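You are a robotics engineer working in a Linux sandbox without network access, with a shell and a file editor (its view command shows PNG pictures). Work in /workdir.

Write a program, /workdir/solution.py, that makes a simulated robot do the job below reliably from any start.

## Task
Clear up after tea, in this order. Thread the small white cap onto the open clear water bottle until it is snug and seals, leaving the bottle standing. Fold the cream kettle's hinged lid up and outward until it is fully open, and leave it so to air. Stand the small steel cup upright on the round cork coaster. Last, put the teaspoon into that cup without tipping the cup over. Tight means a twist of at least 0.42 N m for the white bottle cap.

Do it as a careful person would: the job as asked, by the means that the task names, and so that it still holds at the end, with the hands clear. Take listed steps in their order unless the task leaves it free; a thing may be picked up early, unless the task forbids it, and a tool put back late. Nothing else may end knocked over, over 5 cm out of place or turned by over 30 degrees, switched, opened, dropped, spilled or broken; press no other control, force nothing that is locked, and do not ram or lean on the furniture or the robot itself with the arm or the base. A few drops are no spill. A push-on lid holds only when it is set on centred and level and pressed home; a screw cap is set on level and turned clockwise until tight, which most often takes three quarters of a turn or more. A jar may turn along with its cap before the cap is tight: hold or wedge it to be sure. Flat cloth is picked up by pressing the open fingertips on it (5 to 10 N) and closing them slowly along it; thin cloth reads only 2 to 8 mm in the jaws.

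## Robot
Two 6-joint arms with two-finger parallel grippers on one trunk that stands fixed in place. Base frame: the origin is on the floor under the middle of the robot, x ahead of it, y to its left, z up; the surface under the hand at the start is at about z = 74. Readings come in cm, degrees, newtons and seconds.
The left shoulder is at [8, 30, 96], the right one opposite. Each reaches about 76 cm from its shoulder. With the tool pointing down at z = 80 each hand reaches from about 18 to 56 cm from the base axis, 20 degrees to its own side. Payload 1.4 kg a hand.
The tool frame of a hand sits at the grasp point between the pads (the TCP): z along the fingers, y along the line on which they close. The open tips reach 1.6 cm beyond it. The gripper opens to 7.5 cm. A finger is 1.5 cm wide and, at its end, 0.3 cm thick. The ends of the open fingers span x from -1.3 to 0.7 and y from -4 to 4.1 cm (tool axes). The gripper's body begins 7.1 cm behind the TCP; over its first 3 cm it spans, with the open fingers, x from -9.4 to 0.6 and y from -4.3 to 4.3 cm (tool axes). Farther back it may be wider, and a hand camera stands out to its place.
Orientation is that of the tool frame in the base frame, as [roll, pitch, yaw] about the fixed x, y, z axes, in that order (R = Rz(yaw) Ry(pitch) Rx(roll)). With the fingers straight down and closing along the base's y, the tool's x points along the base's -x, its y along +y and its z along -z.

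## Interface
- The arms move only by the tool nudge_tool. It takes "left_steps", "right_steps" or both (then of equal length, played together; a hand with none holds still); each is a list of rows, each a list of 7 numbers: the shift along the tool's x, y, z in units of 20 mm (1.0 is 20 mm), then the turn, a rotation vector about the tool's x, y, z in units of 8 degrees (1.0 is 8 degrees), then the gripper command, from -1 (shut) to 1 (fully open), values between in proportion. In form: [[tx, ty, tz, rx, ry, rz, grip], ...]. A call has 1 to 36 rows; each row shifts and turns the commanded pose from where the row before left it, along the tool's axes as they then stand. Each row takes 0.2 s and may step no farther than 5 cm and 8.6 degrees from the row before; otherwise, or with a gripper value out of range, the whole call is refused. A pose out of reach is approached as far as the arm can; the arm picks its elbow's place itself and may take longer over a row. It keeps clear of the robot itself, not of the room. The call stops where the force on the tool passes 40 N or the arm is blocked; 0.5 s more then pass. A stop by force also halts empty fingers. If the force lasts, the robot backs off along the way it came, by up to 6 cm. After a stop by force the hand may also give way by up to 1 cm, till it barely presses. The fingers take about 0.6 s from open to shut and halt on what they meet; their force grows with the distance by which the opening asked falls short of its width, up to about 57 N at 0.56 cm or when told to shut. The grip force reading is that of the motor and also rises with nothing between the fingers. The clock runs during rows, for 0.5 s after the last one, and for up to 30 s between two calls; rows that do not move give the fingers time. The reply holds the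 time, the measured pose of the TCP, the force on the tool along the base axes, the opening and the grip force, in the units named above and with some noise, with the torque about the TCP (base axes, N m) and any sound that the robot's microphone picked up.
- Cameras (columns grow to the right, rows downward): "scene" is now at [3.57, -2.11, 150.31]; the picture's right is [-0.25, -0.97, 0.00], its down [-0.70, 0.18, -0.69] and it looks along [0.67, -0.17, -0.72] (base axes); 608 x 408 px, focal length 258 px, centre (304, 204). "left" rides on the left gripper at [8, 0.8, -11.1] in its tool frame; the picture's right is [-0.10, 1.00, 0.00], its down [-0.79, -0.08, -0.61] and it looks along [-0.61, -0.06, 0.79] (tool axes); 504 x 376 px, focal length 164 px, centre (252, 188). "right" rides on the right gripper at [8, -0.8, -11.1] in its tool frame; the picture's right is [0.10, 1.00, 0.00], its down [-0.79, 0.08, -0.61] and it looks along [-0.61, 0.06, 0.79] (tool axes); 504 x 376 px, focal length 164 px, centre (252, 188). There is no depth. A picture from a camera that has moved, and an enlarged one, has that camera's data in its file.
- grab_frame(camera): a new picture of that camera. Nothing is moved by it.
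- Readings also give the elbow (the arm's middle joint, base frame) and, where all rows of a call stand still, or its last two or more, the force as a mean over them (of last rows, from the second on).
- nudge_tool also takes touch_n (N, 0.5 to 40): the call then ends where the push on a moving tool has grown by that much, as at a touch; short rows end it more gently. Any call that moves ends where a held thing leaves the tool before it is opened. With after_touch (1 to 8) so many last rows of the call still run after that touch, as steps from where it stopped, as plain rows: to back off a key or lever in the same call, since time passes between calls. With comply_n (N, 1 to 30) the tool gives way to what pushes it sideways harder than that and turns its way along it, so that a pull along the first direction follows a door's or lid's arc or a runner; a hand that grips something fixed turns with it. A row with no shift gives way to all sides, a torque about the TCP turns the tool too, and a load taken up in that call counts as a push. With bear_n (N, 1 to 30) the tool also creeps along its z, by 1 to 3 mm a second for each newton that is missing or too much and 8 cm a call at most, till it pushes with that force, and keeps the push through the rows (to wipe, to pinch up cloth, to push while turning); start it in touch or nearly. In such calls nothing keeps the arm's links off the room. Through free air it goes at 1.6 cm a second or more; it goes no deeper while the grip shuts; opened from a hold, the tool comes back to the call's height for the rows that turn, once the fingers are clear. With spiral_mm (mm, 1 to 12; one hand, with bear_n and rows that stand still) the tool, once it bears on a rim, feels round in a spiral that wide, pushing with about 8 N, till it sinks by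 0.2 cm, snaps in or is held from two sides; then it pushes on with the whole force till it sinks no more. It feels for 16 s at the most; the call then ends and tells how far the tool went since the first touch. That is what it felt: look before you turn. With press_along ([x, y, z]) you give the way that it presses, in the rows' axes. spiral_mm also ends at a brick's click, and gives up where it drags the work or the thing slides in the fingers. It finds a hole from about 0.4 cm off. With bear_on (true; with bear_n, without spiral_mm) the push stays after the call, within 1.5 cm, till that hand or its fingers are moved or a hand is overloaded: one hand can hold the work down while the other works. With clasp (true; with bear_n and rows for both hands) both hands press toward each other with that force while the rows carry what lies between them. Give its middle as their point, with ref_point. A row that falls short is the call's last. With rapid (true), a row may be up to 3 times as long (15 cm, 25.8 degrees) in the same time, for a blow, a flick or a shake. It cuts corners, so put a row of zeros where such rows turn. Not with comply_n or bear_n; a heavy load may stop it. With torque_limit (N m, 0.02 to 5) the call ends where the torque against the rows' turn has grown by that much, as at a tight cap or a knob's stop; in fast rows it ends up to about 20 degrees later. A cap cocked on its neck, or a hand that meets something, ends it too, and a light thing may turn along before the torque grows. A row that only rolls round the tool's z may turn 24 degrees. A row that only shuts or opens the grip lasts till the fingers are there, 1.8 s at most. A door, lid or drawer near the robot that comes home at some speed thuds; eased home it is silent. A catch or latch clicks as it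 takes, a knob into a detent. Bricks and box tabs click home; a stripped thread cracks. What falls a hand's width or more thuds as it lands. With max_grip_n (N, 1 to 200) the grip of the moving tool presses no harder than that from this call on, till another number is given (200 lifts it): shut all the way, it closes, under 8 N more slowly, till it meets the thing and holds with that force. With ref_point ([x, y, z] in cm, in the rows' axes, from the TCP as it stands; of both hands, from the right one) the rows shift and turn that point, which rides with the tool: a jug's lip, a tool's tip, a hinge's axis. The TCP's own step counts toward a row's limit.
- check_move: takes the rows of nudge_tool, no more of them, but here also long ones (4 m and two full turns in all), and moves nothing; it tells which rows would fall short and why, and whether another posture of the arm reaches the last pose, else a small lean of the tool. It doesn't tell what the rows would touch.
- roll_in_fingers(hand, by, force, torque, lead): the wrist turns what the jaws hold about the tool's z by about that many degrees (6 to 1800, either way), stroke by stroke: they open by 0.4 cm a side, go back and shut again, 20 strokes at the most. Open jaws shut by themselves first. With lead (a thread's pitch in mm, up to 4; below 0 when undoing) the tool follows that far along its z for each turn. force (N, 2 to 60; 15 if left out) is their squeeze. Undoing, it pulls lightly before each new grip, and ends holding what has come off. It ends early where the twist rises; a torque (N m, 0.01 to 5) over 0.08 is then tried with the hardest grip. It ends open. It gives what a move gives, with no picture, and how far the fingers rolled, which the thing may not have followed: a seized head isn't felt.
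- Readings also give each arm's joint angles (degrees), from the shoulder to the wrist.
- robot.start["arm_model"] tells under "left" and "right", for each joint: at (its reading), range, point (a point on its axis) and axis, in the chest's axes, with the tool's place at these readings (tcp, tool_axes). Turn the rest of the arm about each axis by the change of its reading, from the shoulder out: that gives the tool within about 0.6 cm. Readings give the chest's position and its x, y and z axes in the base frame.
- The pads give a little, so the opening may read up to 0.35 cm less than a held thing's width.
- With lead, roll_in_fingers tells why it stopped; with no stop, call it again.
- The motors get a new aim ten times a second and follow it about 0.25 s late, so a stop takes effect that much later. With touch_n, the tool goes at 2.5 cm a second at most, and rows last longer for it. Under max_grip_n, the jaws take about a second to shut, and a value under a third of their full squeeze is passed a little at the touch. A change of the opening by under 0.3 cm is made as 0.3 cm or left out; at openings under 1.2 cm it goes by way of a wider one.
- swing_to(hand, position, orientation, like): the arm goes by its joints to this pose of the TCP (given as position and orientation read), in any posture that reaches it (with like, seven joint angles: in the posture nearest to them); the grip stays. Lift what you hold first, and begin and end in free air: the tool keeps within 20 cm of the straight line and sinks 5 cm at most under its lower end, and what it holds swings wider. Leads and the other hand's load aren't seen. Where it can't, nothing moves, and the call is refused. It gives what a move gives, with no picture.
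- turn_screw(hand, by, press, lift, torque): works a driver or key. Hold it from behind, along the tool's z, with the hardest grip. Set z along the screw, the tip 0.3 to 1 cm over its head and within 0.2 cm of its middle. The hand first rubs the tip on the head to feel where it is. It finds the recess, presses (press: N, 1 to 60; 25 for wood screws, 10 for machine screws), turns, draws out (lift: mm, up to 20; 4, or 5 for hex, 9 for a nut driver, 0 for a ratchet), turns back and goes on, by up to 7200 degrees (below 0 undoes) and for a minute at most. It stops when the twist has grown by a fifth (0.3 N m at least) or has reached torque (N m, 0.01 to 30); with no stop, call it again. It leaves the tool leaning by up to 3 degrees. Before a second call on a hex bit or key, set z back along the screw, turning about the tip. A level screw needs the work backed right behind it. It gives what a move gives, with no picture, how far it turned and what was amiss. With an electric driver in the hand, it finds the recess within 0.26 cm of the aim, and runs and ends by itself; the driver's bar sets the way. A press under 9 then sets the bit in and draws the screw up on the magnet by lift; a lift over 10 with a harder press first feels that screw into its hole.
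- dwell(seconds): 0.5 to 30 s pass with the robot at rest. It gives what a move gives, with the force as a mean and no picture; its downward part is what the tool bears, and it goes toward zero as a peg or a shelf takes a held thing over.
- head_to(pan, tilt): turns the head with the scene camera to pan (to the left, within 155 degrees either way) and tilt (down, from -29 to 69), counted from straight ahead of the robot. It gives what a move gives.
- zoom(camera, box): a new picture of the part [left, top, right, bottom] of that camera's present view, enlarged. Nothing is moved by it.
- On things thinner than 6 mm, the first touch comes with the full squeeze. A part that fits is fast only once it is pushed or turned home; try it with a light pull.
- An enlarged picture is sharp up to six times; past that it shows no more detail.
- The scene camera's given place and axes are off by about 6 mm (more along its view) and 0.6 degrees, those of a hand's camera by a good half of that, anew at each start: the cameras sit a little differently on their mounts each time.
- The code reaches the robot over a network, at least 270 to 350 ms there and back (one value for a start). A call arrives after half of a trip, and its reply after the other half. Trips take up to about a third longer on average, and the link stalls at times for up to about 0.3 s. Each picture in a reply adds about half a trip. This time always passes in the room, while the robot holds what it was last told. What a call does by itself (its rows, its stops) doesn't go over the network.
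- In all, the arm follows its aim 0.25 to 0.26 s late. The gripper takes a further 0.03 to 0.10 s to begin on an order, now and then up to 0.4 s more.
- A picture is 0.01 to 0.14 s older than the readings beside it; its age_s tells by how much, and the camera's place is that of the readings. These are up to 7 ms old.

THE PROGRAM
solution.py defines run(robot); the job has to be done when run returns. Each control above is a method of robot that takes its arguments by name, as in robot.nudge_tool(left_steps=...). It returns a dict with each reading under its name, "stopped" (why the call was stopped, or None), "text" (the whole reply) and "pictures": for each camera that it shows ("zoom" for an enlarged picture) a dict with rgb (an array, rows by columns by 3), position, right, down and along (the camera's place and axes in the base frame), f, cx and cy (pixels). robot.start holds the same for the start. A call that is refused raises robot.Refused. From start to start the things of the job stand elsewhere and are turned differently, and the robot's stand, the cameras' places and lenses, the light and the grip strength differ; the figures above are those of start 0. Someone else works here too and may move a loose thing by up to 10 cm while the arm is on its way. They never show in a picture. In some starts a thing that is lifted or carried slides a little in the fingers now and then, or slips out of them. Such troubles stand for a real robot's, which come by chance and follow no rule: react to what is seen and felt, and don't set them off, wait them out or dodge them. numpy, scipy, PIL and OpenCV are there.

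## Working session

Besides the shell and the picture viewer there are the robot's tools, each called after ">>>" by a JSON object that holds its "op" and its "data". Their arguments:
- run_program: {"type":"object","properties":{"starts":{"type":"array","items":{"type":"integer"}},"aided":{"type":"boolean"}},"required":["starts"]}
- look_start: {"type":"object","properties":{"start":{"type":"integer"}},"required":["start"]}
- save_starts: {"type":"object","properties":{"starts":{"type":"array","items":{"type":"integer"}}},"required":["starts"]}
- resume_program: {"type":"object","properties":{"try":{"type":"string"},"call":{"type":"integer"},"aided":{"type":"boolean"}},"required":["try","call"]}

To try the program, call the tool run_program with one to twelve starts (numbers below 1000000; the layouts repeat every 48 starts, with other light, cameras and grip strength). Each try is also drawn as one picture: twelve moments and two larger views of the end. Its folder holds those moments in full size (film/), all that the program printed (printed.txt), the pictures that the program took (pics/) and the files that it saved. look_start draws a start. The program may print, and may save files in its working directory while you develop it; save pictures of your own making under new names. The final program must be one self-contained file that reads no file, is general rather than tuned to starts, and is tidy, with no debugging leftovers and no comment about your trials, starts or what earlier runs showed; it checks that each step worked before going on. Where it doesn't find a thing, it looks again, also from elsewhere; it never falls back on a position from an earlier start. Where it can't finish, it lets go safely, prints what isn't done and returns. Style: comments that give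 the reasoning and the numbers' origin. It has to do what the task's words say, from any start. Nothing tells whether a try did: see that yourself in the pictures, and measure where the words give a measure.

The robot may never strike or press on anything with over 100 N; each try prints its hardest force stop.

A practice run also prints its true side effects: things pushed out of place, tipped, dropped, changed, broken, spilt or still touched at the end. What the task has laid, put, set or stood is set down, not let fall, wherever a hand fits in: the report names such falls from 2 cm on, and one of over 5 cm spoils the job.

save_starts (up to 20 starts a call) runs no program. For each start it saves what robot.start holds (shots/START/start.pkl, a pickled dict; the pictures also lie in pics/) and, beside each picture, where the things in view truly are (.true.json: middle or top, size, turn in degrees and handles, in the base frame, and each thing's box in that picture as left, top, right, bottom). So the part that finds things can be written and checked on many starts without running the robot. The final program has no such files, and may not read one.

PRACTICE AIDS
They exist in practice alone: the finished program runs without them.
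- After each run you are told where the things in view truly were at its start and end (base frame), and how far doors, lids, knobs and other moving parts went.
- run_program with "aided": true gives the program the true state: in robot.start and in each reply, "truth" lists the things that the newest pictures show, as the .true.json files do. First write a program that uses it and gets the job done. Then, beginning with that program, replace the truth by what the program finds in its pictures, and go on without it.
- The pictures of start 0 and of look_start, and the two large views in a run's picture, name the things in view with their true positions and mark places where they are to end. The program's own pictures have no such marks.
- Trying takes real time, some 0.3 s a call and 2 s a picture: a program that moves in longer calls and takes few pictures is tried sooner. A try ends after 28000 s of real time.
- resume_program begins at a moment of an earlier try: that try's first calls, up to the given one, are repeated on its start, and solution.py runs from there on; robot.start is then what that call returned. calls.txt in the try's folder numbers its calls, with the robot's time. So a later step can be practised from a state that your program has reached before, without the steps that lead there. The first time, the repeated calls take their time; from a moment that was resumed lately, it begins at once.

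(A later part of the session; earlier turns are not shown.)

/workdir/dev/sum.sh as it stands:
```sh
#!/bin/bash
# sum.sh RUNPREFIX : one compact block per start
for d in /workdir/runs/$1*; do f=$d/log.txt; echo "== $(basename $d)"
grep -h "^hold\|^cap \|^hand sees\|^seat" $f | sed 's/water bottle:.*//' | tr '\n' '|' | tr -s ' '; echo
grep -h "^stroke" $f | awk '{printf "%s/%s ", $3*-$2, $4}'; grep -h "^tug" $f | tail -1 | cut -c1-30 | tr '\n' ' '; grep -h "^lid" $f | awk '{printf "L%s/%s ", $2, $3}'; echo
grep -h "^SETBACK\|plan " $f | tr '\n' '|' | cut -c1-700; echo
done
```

View /workdir/runs/051_start145/film.png

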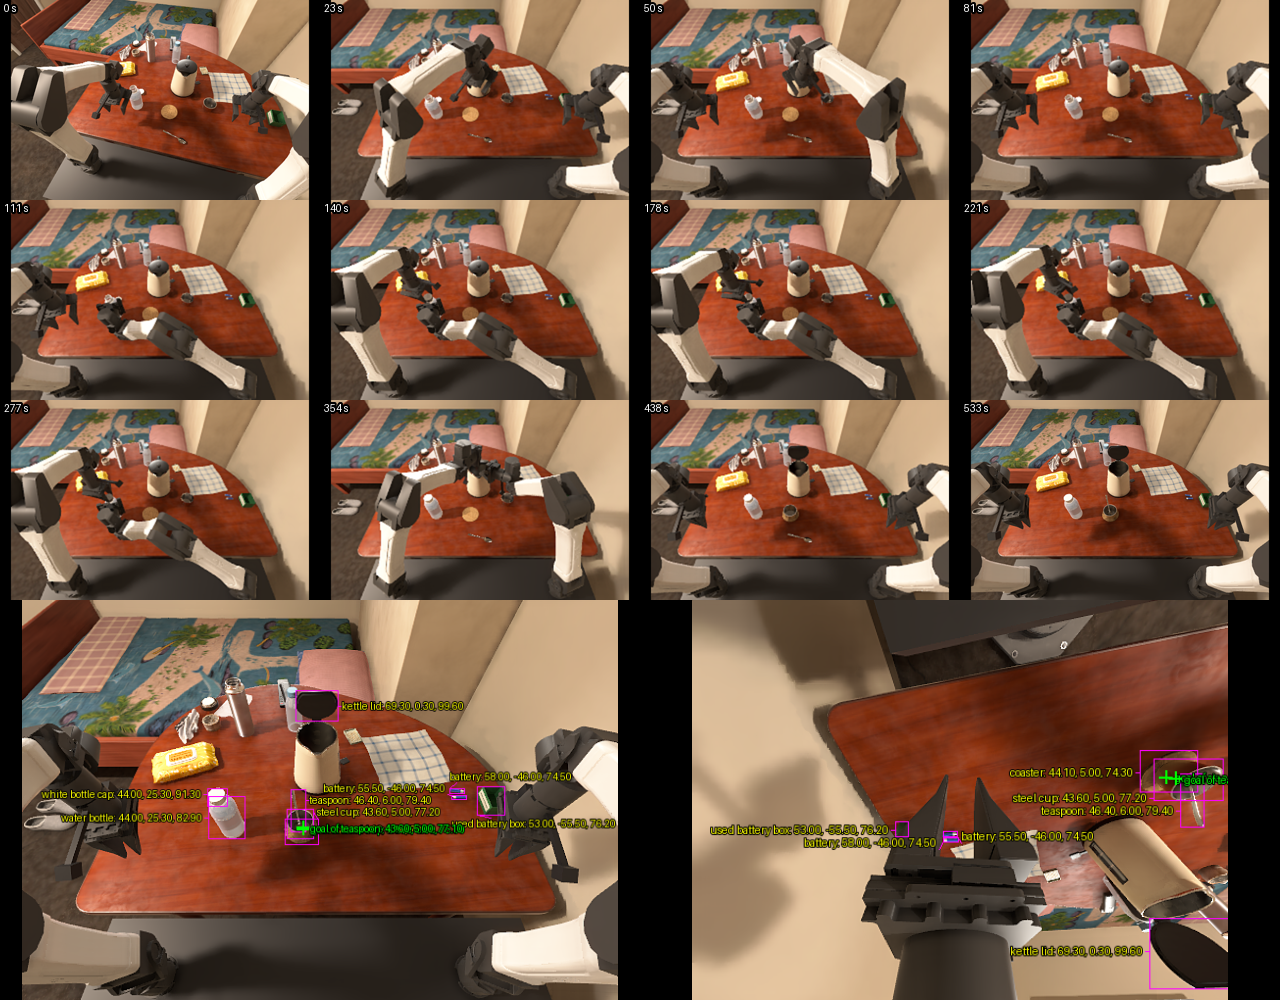

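>>> {"op": "run_program", "data": {"starts": [210,147,165,156,168,175]}}

```text
start 210: the program ran to its end; ended at 590 s after 377 calls; force stops 0; side effects: none; picture: runs/052_start210/film.png
truly, at the start (base frame, cm): water bottle middle [54.4, 11.1, 82.9], turned -65.0 degrees; kettle lid middle [72.6, -9.9, 93.9], turned to -0.0 degrees (shut 0.0, open 82.0); steel cup middle [57.0, -30.0, 76.6], turned -120.0 degrees; coaster middle [54.2, -13.9, 74.3], turned 81.0 degrees; teaspoon middle [37.7, -5.7, 74.7], turned 166.0 degrees; white bottle cap middle [62.3, 16.0, 74.8], turned -180.0 degrees; wipe pack lid middle [74.5, 36.5, 79.0], turned to -0.0 degrees (shut 0.0, open 150.0); battery middle [60.5, -56.0, 74.5], turned 90.0 degrees; wet wipe pack middle [74.5, 36.5, 76.6], turned 112.0 degrees; battery middle [63.0, -56.0, 74.5], turned -100.0 degrees; kettle middle [75.4, -10.0, 83.8], turned 0.0 degrees; kettle switch middle [77.8, -19.7, 76.2], turned to -0.0 degrees (shut 0.0, open 14.0); used battery box middle [58.0, -65.5, 76.2], turned -180.0 degrees; drying cloth middle [77.9, -42.2, 74.1], its own corners [[88.5, -26.3, 74.2], [62.9, -31.3, 74.5], [67.7, -57.2, 74.1], [93.2, -52.1, 74.3]], 100% lying open
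truly, at the end (base frame, cm): water bottle middle [54.6, 11.6, 82.9], turned -66.0 degrees; kettle lid middle [77.9, -10.9, 99.6], turned to 81.7 degrees (shut 0.0, open 82.0); steel cup middle [53.7, -13.7, 77.2], turned -119.0 degrees; coaster middle [54.2, -13.9, 74.3], turned 81.0 degrees; teaspoon middle [56.1, -15.3, 79.4], turned 149.0 degrees; white bottle cap middle [54.6, 11.6, 91.3], turned -173.0 degrees; battery middle [60.5, -56.0, 74.5], turned 90.0 degrees
truly, parts that move: kettle lid turns from 0 (shut) to 82 (open) degrees: -0 at the start, -0 to 82 on the way, 81.7 at the end; wipe pack lid turns from 0 (shut) to 150 (open) degrees: -0 at the start, -0 to -0 on the way, -0 at the end; kettle switch turns from 0 (shut) to 14 (open) degrees: -0 at the start, -0 to -0 on the way, 0 at the end
Setback: the left hand was held up on its way.
All is done.

start 147: the program ran to its end; ended at 499 s after 310 calls; force stops 0; side effects: none; picture: runs/052_start147/film.png
truly, at the start (base frame, cm): water bottle middle [41.3, 8.6, 82.9], turned 54.0 degrees; kettle lid middle [64.5, 8.1, 93.9], turned to -0.0 degrees (shut 0.0, open 82.0); steel cup middle [55.5, -23.4, 76.6], turned 111.0 degrees; coaster middle [51.3, -4.7, 74.3], turned 46.0 degrees; teaspoon middle [42.8, -16.1, 74.7], turned 101.0 degrees; white bottle cap middle [38.8, 19.2, 74.8], turned -135.0 degrees; wipe pack lid middle [37.5, 53.8, 79.0], turned to -0.0 degrees (shut 0.0, open 150.0); wet wipe pack middle [37.4, 53.7, 76.6], turned 157.0 degrees; steel flask middle [63.0, 52.9, 84.6], turned 105.0 degrees; kettle middle [66.5, 10.1, 83.8], turned 45.0 degrees; blue bottle cap middle [76.1, 32.2, 89.8], turned -135.0 degrees; frosted bottle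 middle [76.1, 32.2, 82.1], turned -135.0 degrees; white strainer collar middle [55.5, 64.5, 75.8], turned -135.0 degrees; crumpled wipe middle [48.7, 71.2, 74.8], its own corners [[51.7, 77.5, 74.5], [43.8, 73.5, 75.0], [44.7, 64.2, 74.9], [55.6, 76.0, 74.3]], 51% lying open
truly, at the end (base frame, cm): water bottle middle [41.2, 8.9, 82.9], turned 52.0 degrees; kettle lid middle [68.0, 11.6, 99.6], turned to 82.0 degrees (shut 0.0, open 82.0); steel cup middle [51.0, -4.8, 77.2], turned 114.0 degrees; coaster middle [51.3, -4.7, 74.3], turned 46.0 degrees; teaspoon middle [53.3, -6.6, 79.4], turned 148.0 degrees; wipe pack lid middle [37.5, 53.8, 79.0], turned to -0.0 degrees (shut 0.0, open 150.0); wet wipe pack middle [37.4, 53.7, 76.6], turned 157.0 degrees; white bottle cap middle [41.2, 8.9, 91.3], turned 40.0 degrees; steel flask middle [63.0, 52.9, 84.6], turned 105.0 degrees
truly, parts that move: kettle lid turns from 0 (shut) to 82 (open) degrees: -0 at the start, -0 to 82 on the way, 82 at the end; wipe pack lid turns from 0 (shut) to 150 (open) degrees: -0 at the start, -0 to -0 on the way, -0 at the end; kettle switch turns from 0 (shut) to 14 (open) degrees: -0 at the start, -0 to -0 on the way, 0 at the end
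All is done.

start 165: the program ran to its end; ended at 678 s after 420 calls; force stops 0; side effects: none; picture: runs/052_start165/film.png
truly, at the start (base frame, cm): water bottle middle [44.6, 7.3, 82.9], turned 152.0 degrees; kettle lid middle [64.6, 8.1, 93.9], turned to -0.0 degrees (shut 0.0, open 82.0); steel cup middle [59.2, -20.6, 76.6], turned -69.0 degrees; coaster middle [50.3, -3.2, 74.3], turned -55.0 degrees; teaspoon middle [33.9, -6.5, 74.7], turned -58.0 degrees; white bottle cap middle [38.9, 19.1, 74.8], turned -135.0 degrees; wipe pack lid middle [37.5, 53.8, 79.0], turned to -0.0 degrees (shut 0.0, open 150.0); wet wipe pack middle [37.4, 53.7, 76.6], turned 157.0 degrees; steel flask middle [63.0, 52.9, 84.6], turned 105.0 degrees; kettle middle [66.6, 10.0, 83.8], turned 45.0 degrees; blue bottle cap middle [76.2, 32.2, 89.8], turned -135.0 degrees; frosted bottle middle [76.2, 32.2, 82.1], turned -135.0 degrees; white strainer collar middle [55.5, 64.5, 75.8], turned -135.0 degrees; crumpled wipe middle [48.7, 71.2, 74.8], its own corners [[51.7, 77.5, 74.5], [43.8, 73.5, 75.0], [44.7, 64.2, 74.9], [55.6, 76.0, 74.3]], 51% lying open
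truly, at the end (base frame, cm): water bottle middle [44.8, 7.5, 82.9], turned 151.0 degrees; kettle lid middle [67.5, 11.5, 99.6], turned to 82.0 degrees (shut 0.0, open 82.0); steel cup middle [50.0, -3.1, 77.2], turned -39.0 degrees; coaster middle [50.3, -3.2, 74.3], turned -55.0 degrees; teaspoon middle [50.7, -0.3, 79.5], turned -109.0 degrees; wipe pack lid middle [37.5, 53.8, 79.0], turned to -0.0 degrees (shut 0.0, open 150.0); wet wipe pack middle [37.4, 53.7, 76.6], turned 157.0 degrees; white bottle cap middle [44.8, 7.5, 91.3], turned 151.0 degrees; steel flask middle [63.0, 52.9, 84.6], turned 105.0 degrees; white strainer collar middle [55.5, 64.5, 75.8], turned -135.0 degrees
truly, parts that move: kettle lid turns from 0 (shut) to 82 (open) degrees: -0 at the start, -0 to 82 on the way, 82 at the end; wipe pack lid turns from 0 (shut) to 150 (open) degrees: -0 at the start, -0 to -0 on the way, -0 at the end; kettle switch turns from 0 (shut) to 14 (open) degrees: -0 at the start, -0 to -0 on the way, 0 at the end
Setback: the kettle's lid doesn't give.
All is done.

start 156: the program ran to its end; ended at 527 s after 344 calls; force stops 0; side effects: none; picture: runs/052_start156/film.png
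truly, at the start (base frame, cm): water bottle middle [62.4, 18.3, 82.9], turned -105.0 degrees; kettle lid middle [67.7, 0.1, 93.9], turned to -0.0 degrees (shut 0.0, open 82.0); steel cup middle [52.4, -16.5, 76.6], turned 57.0 degrees; coaster middle [51.4, 3.8, 74.3], turned 146.0 degrees; teaspoon middle [37.0, 1.1, 74.7], turned -101.0 degrees; white bottle cap middle [57.4, 26.0, 74.8], turned -180.0 degrees; used battery box middle [53.0, -55.5, 76.2], turned -180.0 degrees; wipe pack lid middle [69.5, 46.5, 79.0], turned to -0.0 degrees (shut 0.0, open 150.0); drying cloth middle [72.9, -32.2, 74.1], its own corners [[83.5, -16.3, 74.2], [57.9, -21.3, 74.5], [62.7, -47.2, 74.1], [88.2, -42.1, 74.3]], 100% lying open; wet wipe pack middle [69.5, 46.5, 76.6], turned 112.0 degrees; kettle switch middle [72.9, -9.7, 76.2], turned to -0.0 degrees (shut 0.0, open 14.0); kettle middle [70.5, 0.0, 83.8], turned 0.0 degrees
truly, at the end (base frame, cm): water bottle middle [62.3, 18.3, 82.9], turned -109.0 degrees; kettle lid middle [72.8, -0.3, 99.6], turned to 81.7 degrees (shut 0.0, open 82.0); steel cup middle [51.1, 4.1, 77.2], turned 55.0 degrees; coaster middle [51.4, 3.8, 74.3], turned 146.0 degrees; teaspoon middle [51.7, 7.0, 79.4], turned -106.0 degrees; battery middle [55.5, -46.0, 74.5], turned 90.0 degrees; used battery box middle [53.0, -55.5, 76.2], turned -180.0 degrees; battery middle [58.0, -46.0, 74.5], turned -100.0 degrees; white bottle cap middle [62.3, 18.3, 91.3], turned 162.0 degrees
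truly, parts that move: kettle lid turns from 0 (shut) to 82 (open) degrees: -0 at the start, -0 to 82 on the way, 81.7 at the end; wipe pack lid turns from 0 (shut) to 150 (open) degrees: -0 at the start, -0 to -0 on the way, -0 at the end; kettle switch turns from 0 (shut) to 14 (open) degrees: -0 at the start, -0 to -0 on the way, 0 at the end; flat remote power key slides from 0 (shut) to 1 (open) mm: -0 at the start, -0 to -0 on the way, -0 at the end; flat remote number three key slides from 0 (shut) to 1 (open) mm: -0 at the start, -0 to -0 on the way, -0 at the end
All is done.

start 168: the program ran to its end; ended at 485 s after 309 calls; force stops 0; side effects: none; picture: runs/052_start168/film.png
truly, at the start (base frame, cm): water bottle middle [47.6, 11.0, 82.9], turned 82.0 degrees; kettle lid middle [71.0, -4.9, 93.9], turned to -0.0 degrees (shut 0.0, open 82.0); steel cup middle [50.1, -30.9, 76.6], turned 149.0 degrees; coaster middle [51.9, -0.1, 74.3], turned 85.0 degrees; teaspoon middle [35.9, -3.6, 74.7], turned 33.0 degrees; white bottle cap middle [60.7, 21.0, 74.8], turned -180.0 degrees; battery middle [60.5, -51.0, 74.5], turned 90.0 degrees; used battery box middle [58.0, -60.5, 76.2], turned -180.0 degrees; wipe pack lid middle [74.5, 41.5, 79.0], turned to -0.0 degrees (shut 0.0, open 150.0); wet wipe pack middle [74.5, 41.5, 76.6], turned 112.0 degrees; drying cloth middle [77.9, -37.2, 74.1], its own corners [[88.5, -21.3, 74.2], [62.9, -26.3, 74.5], [67.7, -52.2, 74.1], [93.2, -47.1, 74.3]], 100% lying open; kettle switch middle [76.2, -14.7, 76.2], turned to -0.0 degrees (shut 0.0, open 14.0); kettle middle [73.8, -5.0, 83.8], turned 0.0 degrees
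truly, at the end (base frame, cm): water bottle middle [47.9, 11.3, 82.9], turned 78.0 degrees; kettle lid middle [76.2, -5.6, 99.6], turned to 81.8 degrees (shut 0.0, open 82.0); steel cup middle [51.7, 0.2, 77.2], turned 149.0 degrees; coaster middle [51.9, -0.1, 74.3], turned 85.0 degrees; teaspoon middle [54.3, -1.1, 79.4], turned 149.0 degrees; white bottle cap middle [47.9, 11.3, 91.3], turned 113.0 degrees; battery middle [60.5, -51.0, 74.5], turned 90.0 degrees
truly, parts that move: kettle lid turns from 0 (shut) to 82 (open) degrees: -0 at the start, -0 to 82 on the way, 81.8 at the end; wipe pack lid turns from 0 (shut) to 150 (open) degrees: -0 at the start, -0 to -0 on the way, -0 at the end; kettle switch turns from 0 (shut) to 14 (open) degrees: -0 at the start, -0 to -0 on the way, 0 at the end; flat remote power key slides from 0 (shut) to 1 (open) mm: -0 at the start, -0 to -0 on the way, -0 at the end; flat remote number three key slides from 0 (shut) to 1 (open) mm: -0 at the start, -0 to -0 on the way, -0 at the end
All is done.

start 175: the program ran to its end; ended at 475 s after 319 calls; force stops 0; side effects: none; picture: runs/052_start175/film.png
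truly, at the start (base frame, cm): water bottle middle [49.2, 10.6, 82.9], turned -122.0 degrees; kettle lid middle [67.8, -4.9, 93.9], turned to -0.0 degrees (shut 0.0, open 82.0); steel cup middle [55.9, -26.3, 76.6], turned -172.0 degrees; coaster middle [53.2, -11.2, 74.3], turned 3.0 degrees; teaspoon middle [37.3, -6.0, 74.7], turned 55.0 degrees; white bottle cap middle [57.5, 21.0, 74.8], turned -180.0 degrees; battery middle [60.5, -51.0, 74.5], turned 90.0 degrees; wipe pack lid middle [74.5, 41.5, 79.0], turned to -0.0 degrees (shut 0.0, open 150.0); used battery box middle [58.0, -60.5, 76.2], turned -180.0 degrees; wet wipe pack middle [74.5, 41.5, 76.6], turned 112.0 degrees; kettle switch middle [73.0, -14.7, 76.2], turned to -0.0 degrees (shut 0.0, open 14.0); kettle middle [70.6, -5.0, 83.8], turned 0.0 degrees; drying cloth middle [77.9, -37.2, 74.1], its own corners [[88.5, -21.3, 74.2], [62.9, -26.3, 74.5], [67.7, -52.2, 74.1], [93.2, -47.1, 74.3]], 100% lying open
truly, at the end (base frame, cm): water bottle middle [49.3, 10.8, 82.9], turned -123.0 degrees; kettle lid middle [72.8, -5.3, 99.6], turned to 81.8 degrees (shut 0.0, open 82.0); steel cup middle [53.0, -11.5, 77.2], turned -173.0 degrees; coaster middle [53.2, -11.2, 74.3], turned 3.0 degrees; teaspoon middle [54.6, -13.9, 79.5], turned 117.0 degrees; white bottle cap middle [49.3, 10.8, 91.3], turned 120.0 degrees; battery middle [60.5, -51.0, 74.5], turned 90.0 degrees; used battery box middle [58.0, -60.5, 76.2], turned -180.0 degrees
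truly, parts that move: kettle lid turns from 0 (shut) to 82 (open) degrees: -0 at the start, -0 to 82 on the way, 81.8 at the end; wipe pack lid turns from 0 (shut) to 150 (open) degrees: -0 at the start, -0 to -0 on the way, -0 at the end; kettle switch turns from 0 (shut) to 14 (open) degrees: -0 at the start, -0 to -0 on the way, 0 at the end
All is done.
```

```bash
cd /workdir && dev/sum.sh 052 | cut -c1-260; sed -n '/^STEP open the kettle/,/^SETBACK/p' runs/052_start165/log.txt | awk '/^SETBACK/{print;exit}{print}' | cut -c1-150
```

```text
== 052_start147
hold 78.0 85.0 11.4 1.26 -0.87 cap [ 50. 5. -40. -145.]|hand sees bottle [-0.05 0.3 0.13] [-1.06 0.14 -0. ] 0.81 0.87 |seat 60 [-0.29 0.03 -0.9 ]|hold the kettle down right 45.0 86.0 0.84|
104.52/0.13 104.51/0.1 104.09/0.18 104.24/0.12 27.45/0.77 4.4/0.82 tug 20.0 3.62 2.22 None L64.0/0.29 L64.0/0.3 L84.0/0.9 L84.0/0.9 L84.0/0.9 
cup plan right -30.0 0.0 -1.0 0.0 2.85|spoon plan right 180.0 0.0 150.0 3.1|

== 052_start156
hold 46.0 91.0 12.7 0.89 0.39 cap [-60. 40. 10. -50.]|hand sees bottle [-0.57 0.2 0.55] [ 0.13 -0.39 0. ] 0.84 0.82 |seat 60 [-0.16 0.05 -0.83]|hold the kettle down left -55.0 82.0 0.89|
59.32/0.12 59.73/0.07 59.95/0.11 60.5/0.14 59.22/0.14 59.45/0.13 59.5/0.33 14.6/0.78 5.64/0.88 tug 20.0 4.58 2.19 None L72.0/0.24 L72.0/0.24 L80.0/0.85 L80.0/0.86 L80.0/0.86 
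cup plan right -75.0 0.0 -1.0 0.0 2.58|spoon plan right 180.0 0.0 -105.0 3.1|

== 052_start165
hold 86.0 91.0 12.7 1.41 -1.03 cap [ 10. 10. 30. -95.]|hand sees bottle [-0.41 0.23 -0.44] [ 0.07 -0.16 -0. ] 0.79 0.65 |seat 60 [ 0.12 -0.06 -0.92]|hold the kettle down right 0.0 90.0 1.22|hold the kettle down right 10.0 90.0 1.08|hold the kettle down right 3
124.21/0.07 124.02/0.12 124.2/0.11 62.63/0.74 4.79/0.81 tug 18.0 3.62 2.22 None L78.0/0.31 L78.0/0.3 L80.0/0.26 L82.0/0.27 L84.0/0.45 L82.0/0.85 L82.0/0.85 L82.0/0.86 L82.0/0.84 
SETBACK the kettle's lid doesn't give|cup plan right -75.0 0.0 -1.0 30.0 2.85|spoon plan right 180.0 0.0 -105.0 2.09|

== 052_start168
hold 78.0 91.0 12.7 1.49 -0.82 cap [ 0. 25. 40. -85.]|hand sees bottle [-0.16 0.01 0.3 ] [-0.55 -0.26 0. ] 0.65 0.82 |seat 120 [ 0.03 0.14 -0.89]|hold the kettle down left -50.0 86.0 0.52|
124.45/0.08 123.29/0.13 124.15/0.13 61.46/0.74 4.59/0.85 tug 24.0 3.52 2.16 None L68.0/0.32 L68.0/0.32 L84.0/0.86 L84.0/0.86 L84.0/0.86 
cup plan right -60.0 0.0 -1.0 0.0 2.55|spoon plan left 180.0 0.0 150.0 2.18|

== 052_start175
hold 78.0 91.0 12.7 1.49 -0.94 cap [ 0. 15. 35. -85.]|hand sees bottle [-0.35 0.34 0.29] [-0.08 -0.18 0. ] 0.81 0.82 |seat 60 [-0.04 0.06 -1. ]|hold the kettle down left -65.0 86.0 0.95|
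119.58/0.07 119.9/0.07 119.94/0.13 82.44/0.76 4.58/0.79 tug 24.0 4.42 2.2 None L80.0/0.3 L80.0/0.29 L82.0/0.92 L82.0/0.92 L82.0/0.92 
cup plan right -30.0 0.0 -1.0 0.0 2.57|spoon plan right 0.0 0.0 120.0 2.62|

== 052_start210
hold 102.0 91.0 12.7 1.32 0.35 cap [-80. 45. 30. -90.]|hand sees bottle [-0.14 0.2 0.23] [ 0.38 -0.06 -0. ] 0.67 0.66 |seat 180 [-0.49 0.07 -0.96]|hold the kettle down left -50.0 86.0 0.71|hold the kettle down left -50.0 86.0 0.71|
119.05/0.05 119.62/0.03 119.28/0.06 88.67/0.73 4.84/0.81 tug 12.0 2.18 2.21 None L62.0/0.35 L62.0/0.35 L62.0/0.27 L62.0/0.27 L84.0/0.92 L84.0/0.92 L84.0/0.92 
SETBACK the left hand was held up on its way|cup plan right -60.0 0.0 -1.0 0.0 2.85|spoon plan right 180.0 0.0 150.0 3.1|

STEP open the kettle's lid
spot kettle scene [64.62  8.08 74.  ] 0.71 0.92 
lid 78.0 0.3 
take the knob left -50.0 70.0 3.31
hold the kettle down right 0.0 90.0 1.22
prop the lid right -10.0 86.0 1.35
push the lid up left -40.0 82.0 2.4
  #207 314.9 l n=1 [27.05 38.07 96.9 ] F [2.8, -0.2, 0.7] T [0.03, 0.04, 0.03] g 5.0 0.1  
  #208 321.5 l n=29 [60.62  5.11 98.45] F [-8.5, 7.6, -3.1] T [0.01, -0.02, 0.03] g 5.0 0.2  
again kettle scene [64.62  8.08 74.  ] [64.65  8.06 74.  ] 0.67 0.25 
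  #210 324.6 l n=8 [63.94  6.79 96.11] F [-6.8, 5.5, -0.9] T [0.06, 0.02, 0.04] g 5.0 0.1  
  #211 325.8 l n=1 [63.92  7.34 96.16] F [-8.7, 5.2, 0.3] T [-0.07, -0.23, 0.08] g 2.22 50.3 {'max_grip_n': 200} 
  #212 327.2 r n=1 [ 27.02 -38.13  97.04] F [-1.0, 0.0, -0.8] T [-0.02, -0.01, -0.01] g 0.0 36.1  
  #213 334.2 r n=30 [64.07 -3.39 96.2 ] F [-5.4, -1.2, 1.1] T [-0.01, 0.0, -0.09] g 0.0 36.2  
  #214 335.4 r n=1 [63.93 -3.26 95.96] F [-6.4, -1.7, 3.2] T [-0.05, 0.11, -0.02] g 0.0 36.9  
  #215 337.7 r n=7 [64.83  0.64 95.29] F [-7.9, -2.9, 1.4] T [0.04, -0.1, 0.06] g 0.0 36.3  
  #216 339.1 r n=1 [64.84  0.62 95.22] F [2.8, 1.0, 3.5] T [-0.02, 0.1, -0.02] g 0.0 37.1  
  #217 340.7 r n=4 [64.81  0.59 95.08] F [6.9, 1.1, 5.1] T [0.12, 0.08, -0.01] g 0.0 36.5  
  #218 343.1 l n=7 [63.76  7.18 96.3 ] F [3.4, -4.6, -0.7] T [-0.13, -0.01, 0.18] g 2.22 50.6 {'rapid': True} 
tug 6.0 0.15 2.22 None
  #219 344.4 r n=2 [64.72  0.58 94.97] F [1.7, -0.8, 8.8] T [0.12, -0.06, -0.09] g 0.0 36.8  
  #220 346.7 l n=7 [63.74  7.13 96.27] F [0.1, -1.5, 0.0] T [-0.09, -0.11, -0.04] g 2.22 49.7 {'rapid': True} 
tug 8.0 0.12 2.22 None
  #221 348.1 r n=2 [64.7   0.57 94.89] F [-1.0, -0.7, 8.9] T [0.13, -0.07, -0.05] g 0.0 36.8  
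  #222 350.6 l n=7 [63.71  7.27 96.2 ] F [-15.2, 9.8, -4.8] T [-0.25, -0.27, 0.06] g 2.22 50.0 {'rapid': True} 
tug 10.0 0.05 2.22 None
  #223 351.8 r n=2 [64.65  0.58 94.8 ] F [-2.7, -1.1, 11.1] T [0.16, -0.07, -0.09] g 0.0 36.9  
  #224 354.2 l n=7 [63.74  7.22 96.25] F [0.0, -0.8, -1.6] T [-0.3, -0.13, -0.13] g 2.22 49.5 {'rapid': True} 
tug 12.0 0.1 2.22 None
  #225 355.4 r n=2 [64.64  0.59 94.71] F [-0.5, -0.1, 11.2] T [0.13, 0.02, 0.0] g 0.0 36.2  
  #226 357.7 l n=7 [63.7   7.14 96.24] F [-8.6, 5.2, -3.4] T [-0.25, -0.18, -0.05] g 2.22 50.1 {'rapid': True} 
tug 14.0 0.09 2.22 None
  #227 359.0 r n=2 [64.61  0.57 94.67] F [6.4, 2.0, 12.9] T [0.16, 0.03, 0.04] g 0.0 36.3  
  #228 361.3 l n=7 [63.67  7.15 96.25] F [4.3, -4.9, 0.8] T [-0.24, -0.02, -0.13] g 2.22 50.2 {'rapid': True} 
tug 16.0 0.1 2.22 None
  #229 362.5 r n=2 [64.59  0.6  94.58] F [-0.6, -0.3, 14.3] T [0.22, -0.04, -0.08] g 0.0 36.4  
  #230 365.0 l n=7 [63.67  7.24 96.18] F [-12.4, 8.8, -4.5] T [-0.34, -0.15, -0.08] g 2.22 49.8 {'rapid': True} 
tug 18.0 0.03 2.22 None
  #231 366.2 r n=2 [64.51  0.65 94.5 ] F [-3.4, -0.3, 16.4] T [0.24, 0.0, -0.06] g 0.0 36.5  
  #232 368.5 l n=7 [63.62  7.19 96.18] F [-1.9, 0.4, -0.3] T [-0.32, -0.07, -0.17] g 2.22 50.1 {'rapid': True} 
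tug 20.0 0.03 2.22 None
  #233 369.6 r n=1 [64.5   0.65 94.46] F [-1.5, -1.0, 17.3] T [0.27, -0.03, -0.08] g 0.0 36.5  
  #234 371.8 l n=7 [63.67  7.21 96.18] F [-8.5, 6.7, -4.4] T [-0.27, -0.18, -0.14] g 2.22 49.8 {'rapid': True} 
tug 22.0 0.03 2.22 None
  #235 372.9 r n=1 [64.51  0.64 94.46] F [-0.7, -1.9, 16.9] T [0.28, 0.02, 0.01] g 0.0 36.8  
  #236 375.1 l n=7 [63.76  7.44 96.23] F [-3.0, 0.9, -3.9] T [-0.19, -0.23, 0.0] g 2.22 50.1 {'rapid': True} 
tug 24.0 0.08 2.22 None
  #237 376.2 r n=1 [64.52  0.65 94.46] F [-0.5, -0.1, 17.6] T [0.28, 0.0, 0.0] g 0.0 36.5  
  #238 378.5 l n=7 [63.61  7.3  96.15] F [-7.4, 4.8, -2.6] T [-0.31, -0.11, -0.17] g 2.22 49.9 {'rapid': True} 
tug 26.0 0.0 2.22 None
  #239 379.6 r n=1 [64.48  0.68 94.45] F [-1.3, 0.6, 17.6] T [0.25, 0.07, 0.05] g 0.0 36.7  
  #240 381.8 l n=7 [63.59  7.26 96.18] F [-8.0, 5.8, -4.3] T [-0.11, -0.05, 0.0] g 2.22 49.9 {'rapid': True} 
tug 28.0 0.03 2.22 None
  #241 382.9 r n=1 [64.49  0.67 94.41] F [0.3, 0.0, 17.1] T [0.27, 0.02, 0.04] g 0.0 36.7  
  #242 385.1 l n=7 [63.63  7.25 96.19] F [-16.7, 12.8, -6.3] T [-0.2, -0.38, -0.23] g 2.22 50.1 {'rapid': True} 
tug 30.0 0.04 2.22 None
  #243 386.2 r n=1 [64.53  0.66 94.44] F [0.4, -0.3, 17.1] T [0.22, -0.03, -0.05] g 0.0 36.4  
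  #244 388.4 l n=7 [63.64  7.21 96.18] F [-9.0, 6.6, -2.7] T [-0.29, -0.11, -0.21] g 2.22 50.1 {'rapid': True} 
tug 32.0 0.03 2.22 None
  #245 391.7 r n=12 [64.79  0.5  95.18] F [7.2, 2.3, -0.1] T [0.04, 0.03, 0.0] g 0.0 36.3  
  #246 392.8 r n=1 [64.74  0.72 95.26] F [-0.9, -0.1, -2.8] T [0.07, -0.08, 0.08] g 0.0 36.4  
SETBACK the kettle's lid doesn't give
```

```bash
cd /workdir && grep -B14 -A12 "^SETBACK" runs/052_start210/log.txt | cut -c1-170; echo ......; sed -n '/^SETBACK/,/^STEP stand/p' runs/052_start165/log.txt | cut -c1-130 | grep -v "^spot [bcs]"
```

```text
  #226 363.4 l n=2 [64.83 -8.07 92.34] F [6.5, -2.0, 14.4] T [-0.14, 0.02, -0.18] g 0.0 44.3  
  #227 365.7 r n=7 [71.13 -9.68 96.29] F [-10.0, -2.8, -3.2] T [-0.05, -0.34, -0.17] g 2.24 56.4 {'rapid': True} 
tug 20.0 0.06 2.24 None
  #228 366.7 l n=1 [64.81 -8.11 92.27] F [5.8, -2.0, 16.2] T [-0.03, 0.04, -0.17] g 0.0 43.8  
  #229 369.0 r n=7 [71.01 -9.51 96.34] F [8.4, 1.5, -0.5] T [-0.13, 0.19, 0.11] g 2.24 56.9 {'rapid': True} 
tug 22.0 0.11 2.24 None
  #230 370.0 l n=1 [64.81 -8.11 92.25] F [3.7, -1.3, 16.8] T [-0.04, 0.02, -0.13] g 0.0 43.4  
  #231 372.4 r n=7 [ 72.39 -10.28 100.76] F [-1.0, 0.3, -2.1] T [-0.06, -0.3, -0.13] g 2.18 56.7 {'rapid': True} 
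tug 24.0 4.53 2.18 None
  #232 375.6 l n=12 [64.66 -8.4  93.87] F [-1.3, 0.5, 0.8] T [0.04, 0.0, 0.01] g 0.0 43.4  
  #233 376.8 l n=2 [64.72 -8.41 93.94] F [-5.4, 3.0, -0.2] T [-0.02, -0.06, -0.04] g 0.0 43.7  
  #234 379.1 r n=7 [ 73.59 -10.02 100.5 ] F [-9.5, -2.3, 0.0] T [-0.52, -0.29, 0.24] g 2.21 57.0  
  #235 380.7 l n=4 [64.77 -5.14 92.77] F [5.0, -2.8, -2.9] T [-0.03, -0.05, -0.03] g 0.0 43.8  
  #237 383.0 l n=0 [64.67 -5.2  92.53] F [-2.6, 0.9, 1.6] T [0.03, 0.11, 0.02] g 0.0 43.9 {'hand': 'left', 'position': [64.1, -6.34, 95.64], 'orientation': [-127.8, 88.5,
SETBACK the left hand was held up on its way
spot kettle scene [ 72.77 -10.01  74.  ] 0.76 0.44 
spot bottle scene [54.6  12.36 74.  ] 1.0 0.38 
spot coaster scene [ 54.41 -13.37  74.  ] 0.95 1.0 
spot cup scene [ 57.38 -29.59  74.  ] 0.83 0.69 
spot spoon scene [37.66 -5.25 74.  ] 0.95 1.0 
  #244 388.4 l n=1 [64.67 -5.22 92.57] F [-0.2, -0.4, 0.8] T [0.01, 0.01, 0.01] g 0.0 44.1  
  #245 389.6 l n=1 [64.68 -5.18 92.57] F [-1.8, 0.3, -1.1] T [-0.05, -0.04, 0.02] g 2.41 0.1  
  #246 392.1 l n=8 [59.41 -0.49 93.01] F [4.9, -2.7, -2.0] T [0.06, 0.08, 0.0] g 2.41 0.0  
  #247 393.1 r n=1 [ 73.66 -10.18 100.6 ] F [-1.7, 0.4, 1.4] T [-0.16, 0.05, -0.09] g 2.21 56.9  
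  #248 394.4 r n=1 [ 73.64 -10.07 100.54] F [-6.7, -2.1, -0.9] T [-0.09, -0.09, -0.1] g 4.62 0.1  
  #249 396.6 r n=7 [ 67.52 -12.96 101.62] F [6.6, 2.4, 0.0] T [-0.03, 0.12, -0.08] g 4.62 0.0  
  #250 402.7 l n=26 [26.92 37.75 97.03] F [1.0, -0.1, -1.2] T [0.01, -0.04, -0.04] g 2.41 0.1  
......
SETBACK the kettle's lid doesn't give
spot kettle scene [64.65  7.83 74.  ] 0.65 0.2 
  #253 398.5 l n=1 [63.55  7.26 96.16] F [6.6, -6.5, 2.6] T [-0.03, 0.09, 0.03] g 2.22 50.0  
  #254 399.8 l n=1 [63.78  7.15 96.36] F [3.7, -3.8, 1.0] T [0.05, 0.04, 0.05] g 4.64 0.0  
  #255 402.1 l n=7 [58.03  4.04 98.29] F [6.4, -5.3, 0.9] T [-0.03, 0.03, -0.06] g 4.64 0.1  
  #256 403.2 r n=1 [64.75  0.76 95.23] F [4.4, 1.0, -0.6] T [0.02, 0.0, 0.08] g 0.0 36.7  
  #257 404.5 r n=1 [64.84  0.69 95.28] F [-1.7, -0.4, 0.2] T [0.04, -0.05, 0.0] g 2.39 0.1  
  #258 407.0 r n=8 [63.33 -6.23 94.35] F [7.8, 2.3, -1.7] T [-0.02, 0.07, -0.04] g 2.39 0.1  
  #259 413.6 l n=28 [27.13 38.11 96.91] F [6.2, -0.7, 1.3] T [0.06, 0.04, 0.04] g 4.64 0.1  
  #260 420.1 r n=28 [ 26.94 -37.84  97.21] F [1.1, -1.3, 0.0] T [0.03, -0.06, -0.01] g 2.39 0.0  
spot kettle scene [64.58  7.84 74.  ] 0.72 0.92 
lid 80.0 0.26 
STEP open the kettle's lid
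spot kettle scene [64.58  7.84 74.  ] 0.75 0.91 
lid 82.0 0.27 
take the knob left -45.0 70.0 3.31
hold the kettle down right 10.0 90.0 1.08
prop the lid right 0.0 86.0 1.82
push the lid up left -35.0 82.0 2.04
  #269 426.2 l n=1 [27.09 38.14 96.88] F [1.7, -0.2, 1.7] T [0.05, 0.01, 0.04] g 5.04 0.0  
  #270 433.7 l n=33 [60.28  4.73 98.3 ] F [-8.2, 8.2, -3.0] T [-0.07, -0.01, -0.09] g 5.04 0.0  
again kettle scene [64.58  7.84 74.  ] [64.6   7.83 74.  ] 0.7 0.27 
  #272 436.8 l n=8 [63.8   6.46 96.03] F [-7.9, 5.8, -0.3] T [0.03, 0.03, 0.05] g 5.04 0.0  
  #273 438.2 l n=1 [63.8   7.01 96.25] F [-3.0, 0.4, 0.2] T [-0.09, -0.13, 0.04] g 2.24 50.0 {'max_grip_n': 200} 
  #274 439.5 r n=1 [ 26.81 -37.88  97.21] F [3.1, -0.1, 1.1] T [0.02, -0.01, 0.0] g 0.0 38.6  
  #275 446.3 r n=30 [63.6  -3.57 95.75] F [0.7, -1.0, 1.0] T [-0.04, 0.12, -0.08] g 0.0 38.3  
  #276 448.8 r n=7 [64.01 -0.06 94.95] F [-6.9, -2.7, 2.5] T [-0.05, 0.06, -0.02] g 0.0 38.1  
  #277 449.8 r n=1 [64.13  0.04 95.05] F [-4.9, -3.7, 1.9] T [-0.04, 0.06, -0.01] g 0.0 38.7  
  #278 450.9 r n=1 [64.12  0.06 95.09] F [0.0, -3.5, -0.6] T [0.03, -0.04, 0.01] g 0.0 38.7  
  #279 452.1 r n=1 [64.12  0.09 95.06] F [1.8, -2.9, 2.0] T [-0.05, 0.1, 0.11] g 0.0 38.4  
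  #280 453.2 r n=1 [64.13  0.11 95.02] F [-7.1, -5.7, 1.8] T [0.03, 0.1, 0.11] g 0.0 38.2  
  #281 454.3 r n=1 [64.13  0.13 95.05] F [2.1, -4.5, 2.6] T [-0.02, 0.17, 0.13] g 0.0 38.5  
  #283 456.9 r n=0 [64.08  0.02 95.13] F [2.9, -0.6, -1.0] T [-0.01, -0.05, -0.06] g 0.0 38.7 {'hand': 'right', 'position': [64.84
  #284 458.6 r n=4 [63.95 -0.01 94.34] F [-6.5, -3.2, 5.6] T [0.02, -0.03, -0.02] g 0.0 38.6  
  #285 460.9 l n=7 [63.71  7.   96.37] F [3.1, -4.0, -1.0] T [-0.05, 0.06, 0.05] g 2.24 50.4 {'rapid': True} 
tug 6.0 0.09 2.24 None
  #286 462.2 r n=2 [63.9  -0.05 94.27] F [1.0, -0.9, 6.2] T [0.05, -0.01, -0.07] g 0.0 38.8  
  #287 464.6 l n=7 [63.66  6.99 96.33] F [-5.1, 3.1, -3.2] T [-0.04, -0.05, 0.14] g 2.24 50.0 {'rapid': True} 
tug 8.0 0.05 2.24 None
  #288 465.9 r n=2 [63.84 -0.07 94.19] F [-0.7, -2.2, 8.7] T [0.1, 0.01, -0.04] g 0.0 38.2  
  #289 468.2 l n=7 [63.59  6.89 96.29] F [-7.8, 4.9, -4.3] T [-0.15, -0.23, 0.04] g 2.24 50.6 {'rapid': True} 
tug 10.0 0.01 2.24 None
  #290 469.4 r n=2 [63.79 -0.08 94.12] F [-4.7, -1.8, 10.7] T [0.11, 0.0, -0.07] g 0.0 39.0  
  #291 471.7 l n=7 [63.6   6.9  96.32] F [6.3, -6.5, 1.1] T [-0.15, -0.01, -0.06] g 2.24 50.1 {'rapid': True} 
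tug 12.0 0.04 2.24 None
  #292 473.0 r n=2 [63.78 -0.05 94.05] F [-3.4, -2.3, 12.1] T [0.13, 0.01, -0.08] g 0.0 38.8  
  #293 475.2 l n=7 [63.6   6.92 96.3 ] F [6.5, -7.5, 1.5] T [-0.21, 0.13, -0.15] g 2.24 50.0 {'rapid': True} 
tug 14.0 0.02 2.24 None
  #294 476.5 r n=2 [63.71 -0.08 93.95] F [-1.1, -2.2, 11.5] T [0.21, -0.02, 0.01] g 0.0 38.7  
  #295 478.8 l n=7 [63.53  6.86 96.31] F [-5.3, 5.0, -4.4] T [-0.21, -0.17, 0.01] g 2.24 50.2 {'rapid': True} 
tug 16.0 0.03 2.24 None
  #296 480.1 r n=2 [63.69 -0.07 93.86] F [-6.0, -3.6, 13.5] T [0.15, -0.06, -0.05] g 0.0 38.9  
  #297 482.4 l n=7 [64.93  8.55 99.9 ] F [0.2, 4.9, 0.7] T [0.09, -0.21, -0.1] g 2.22 49.9 {'rapid': True} 
tug 18.0 3.62 2.22 None
  #298 485.2 r n=10 [64.12  0.26 94.53] F [1.5, 0.0, -0.3] T [0.02, 0.06, 0.08] g 0.0 38.3  
  #299 486.3 r n=1 [64.07  0.31 94.52] F [0.2, -0.2, -2.4] T [0.04, -0.09, 0.02] g 0.0 38.3  
  #300 488.4 l n=6 [64.53  8.52 99.15] F [9.4, -7.2, 2.0] T [0.63, 0.56, -0.02] g 2.22 50.3  
  #301 489.8 r n=3 [64.75 -0.34 94.73] F [8.0, 2.0, -2.4] T [0.06, -0.06, 0.11] g 0.0 38.9  
  #302 492.3 r n=8 [66.28  3.05 95.36] F [-6.1, -3.9, -0.5] T [0.06, -0.14, 0.15] g 0.0 39.1  
  #303 493.3 l n=1 [64.51  8.63 99.08] F [1.1, 0.3, -0.9] T [0.04, 0.18, 0.14] g 2.22 50.0  
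  #304 495.0 l n=1 [64.66  8.57 99.34] F [0.4, 0.3, -0.5] T [0.05, -0.01, -0.08] g 5.04 0.1  
  #305 497.5 l n=8 [ 58.71   5.18 100.56] F [5.3, -4.1, -0.4] T [-0.02, -0.04, -0.05] g 5.04 0.2  
  #306 499.0 l n=1 [ 58.49   5.4  100.22] F [2.6, -1.9, -1.5] T [0.02, 0.02, -0.04] g 0.0 34.4  
  #307 500.9 l n=5 [57.37  2.61 96.32] F [-2.0, 2.7, 0.2] T [-0.06, 0.05, -0.08] g 0.0 34.2  left hand out of reach, approached as
  #309 503.5 l n=0 [57.41  2.64 96.36] F [0.5, 0.7, 0.6] T [0.02, -0.01, 0.0] g 0.0 34.2 {'hand': 'left', 'position': [56.58, 1.5,
  #310 504.7 l n=1 [57.34  2.56 96.42] F [2.8, -3.4, 0.9] T [0.03, 0.05, 0.0] g 0.0 34.8  left hand out of reach, approached as fa
  #312 507.2 l n=0 [57.41  2.62 96.44] F [-0.3, 1.5, -0.2] T [-0.01, 0.04, 0.03] g 0.0 34.3 {'hand': 'left', 'position': [56.56, 1
  #313 508.2 l n=1 [57.45  2.54 96.52] F [-0.2, -1.9, 0.7] T [-0.02, 0.0, -0.06] g 0.0 34.7  left hand out of reach, approached as
  #315 510.8 l n=0 [57.48  2.59 96.54] F [1.0, 0.3, -0.2] T [0.02, 0.01, 0.0] g 0.0 34.7 {'hand': 'left', 'position': [56.65, 1.43
  #316 511.9 l n=1 [57.48  2.49 96.59] F [0.6, -1.5, 0.4] T [-0.06, 0.01, 0.02] g 0.0 34.5  left hand out of reach, approached as 
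  #318 514.3 l n=0 [57.52  2.53 96.61] F [0.0, 0.1, -1.2] T [-0.03, 0.0, 0.0] g 0.0 34.4 {'hand': 'left', 'position': [56.68, 1.39
  #319 515.4 l n=2 [57.55  2.41 96.68] F [1.0, -1.4, 0.7] T [0.01, 0.02, -0.06] g 0.0 33.9  left hand out of reach, approached as 
  #321 517.9 l n=0 [57.58  2.44 96.7 ] F [0.6, 0.5, -0.5] T [-0.01, -0.02, 0.02] g 0.0 34.2 {'hand': 'left', 'position': [56.75, 1
  #322 518.9 l n=2 [57.42  2.52 96.69] F [-5.6, 10.4, -1.2] T [-0.04, 0.05, -0.08] g 0.0 34.2  left hand out of reach, approached 
  #324 521.3 l n=0 [57.48  2.6  96.76] F [1.2, -3.0, 0.6] T [0.04, 0.01, 0.01] g 0.0 34.7 {'hand': 'left', 'position': [56.63, 1.4
  #326 523.8 l n=0 [57.48  2.61 96.75] F [-0.2, 0.3, 0.2] T [-0.02, -0.02, -0.03] g 0.0 34.3 {'hand': 'left', 'position': [56.67, 
  #327 526.4 l n=9 [61.28  5.44 95.56] F [-6.8, 3.6, -0.1] T [-0.01, 0.01, 0.02] g 0.0 34.6  
  #328 528.9 r n=8 [64.14 -3.28 95.65] F [7.0, 2.4, -1.3] T [-0.04, 0.1, -0.11] g 0.0 38.8  
  #329 533.0 l n=16 [64.7  11.46 99.82] F [10.4, -8.5, 0.5] T [0.01, 0.03, 0.08] g 0.0 34.6  
  #330 535.5 l n=8 [ 59.35   7.18 100.61] F [2.4, -0.4, -1.1] T [-0.02, 0.01, -0.07] g 0.0 34.6  
  #331 541.5 l n=25 [27.03 37.97 97.11] F [4.7, 0.7, 2.5] T [0.06, 0.03, 0.05] g 0.0 34.4  
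  #332 548.1 r n=29 [ 26.81 -37.92  97.14] F [6.0, 0.3, 1.8] T [0.03, -0.04, 0.01] g 0.0 38.2  
spot kettle scene [64.58  7.57 74.  ] 0.89 0.9 
lid 84.0 0.45 
STEP open the kettle's lid
spot kettle scene [64.59  7.57 74.  ] 0.51 0.91 
found kettle scene [64.59  7.57 74.  ] 0.71 0.91 
lid 82.0 0.85 
take the knob left -25.0 70.0 3.31
hold the kettle down right 35.0 90.0 0.78
prop the lid right 25.0 90.0 2.13
push the lid up left -25.0 78.0 1.88
  #343 561.0 l n=1 [26.9  38.04 97.09] F [2.0, 0.4, 1.0] T [0.06, -0.01, 0.01] g 0.0 33.9  
  #344 568.0 l n=30 [55.63  4.13 95.2 ] F [-3.8, 7.2, 2.0] T [-0.07, 0.0, -0.05] g 0.0 34.2  
  #345 570.9 l n=10 [60.46  6.54 95.25] F [-5.7, 3.6, 0.5] T [0.01, -0.01, 0.06] g 0.0 34.1  
  #346 575.2 l n=17 [65.89 10.67 99.86] F [-6.0, 3.1, -0.4] T [-0.02, -0.06, 0.03] g 0.0 34.3  
  #347 577.4 l n=7 [ 59.89   7.48 100.73] F [4.7, -3.1, -0.5] T [-0.01, -0.01, -0.08] g 0.0 34.5  
  #348 584.8 l n=32 [26.9  38.01 97.05] F [2.6, -0.3, -0.6] T [0.06, 0.0, 0.05] g 0.0 34.5  
spot kettle scene [64.57  7.57 74.  ] 0.9 0.9 
lid 82.0 0.85 
STEP stand the cup on the coaster
```

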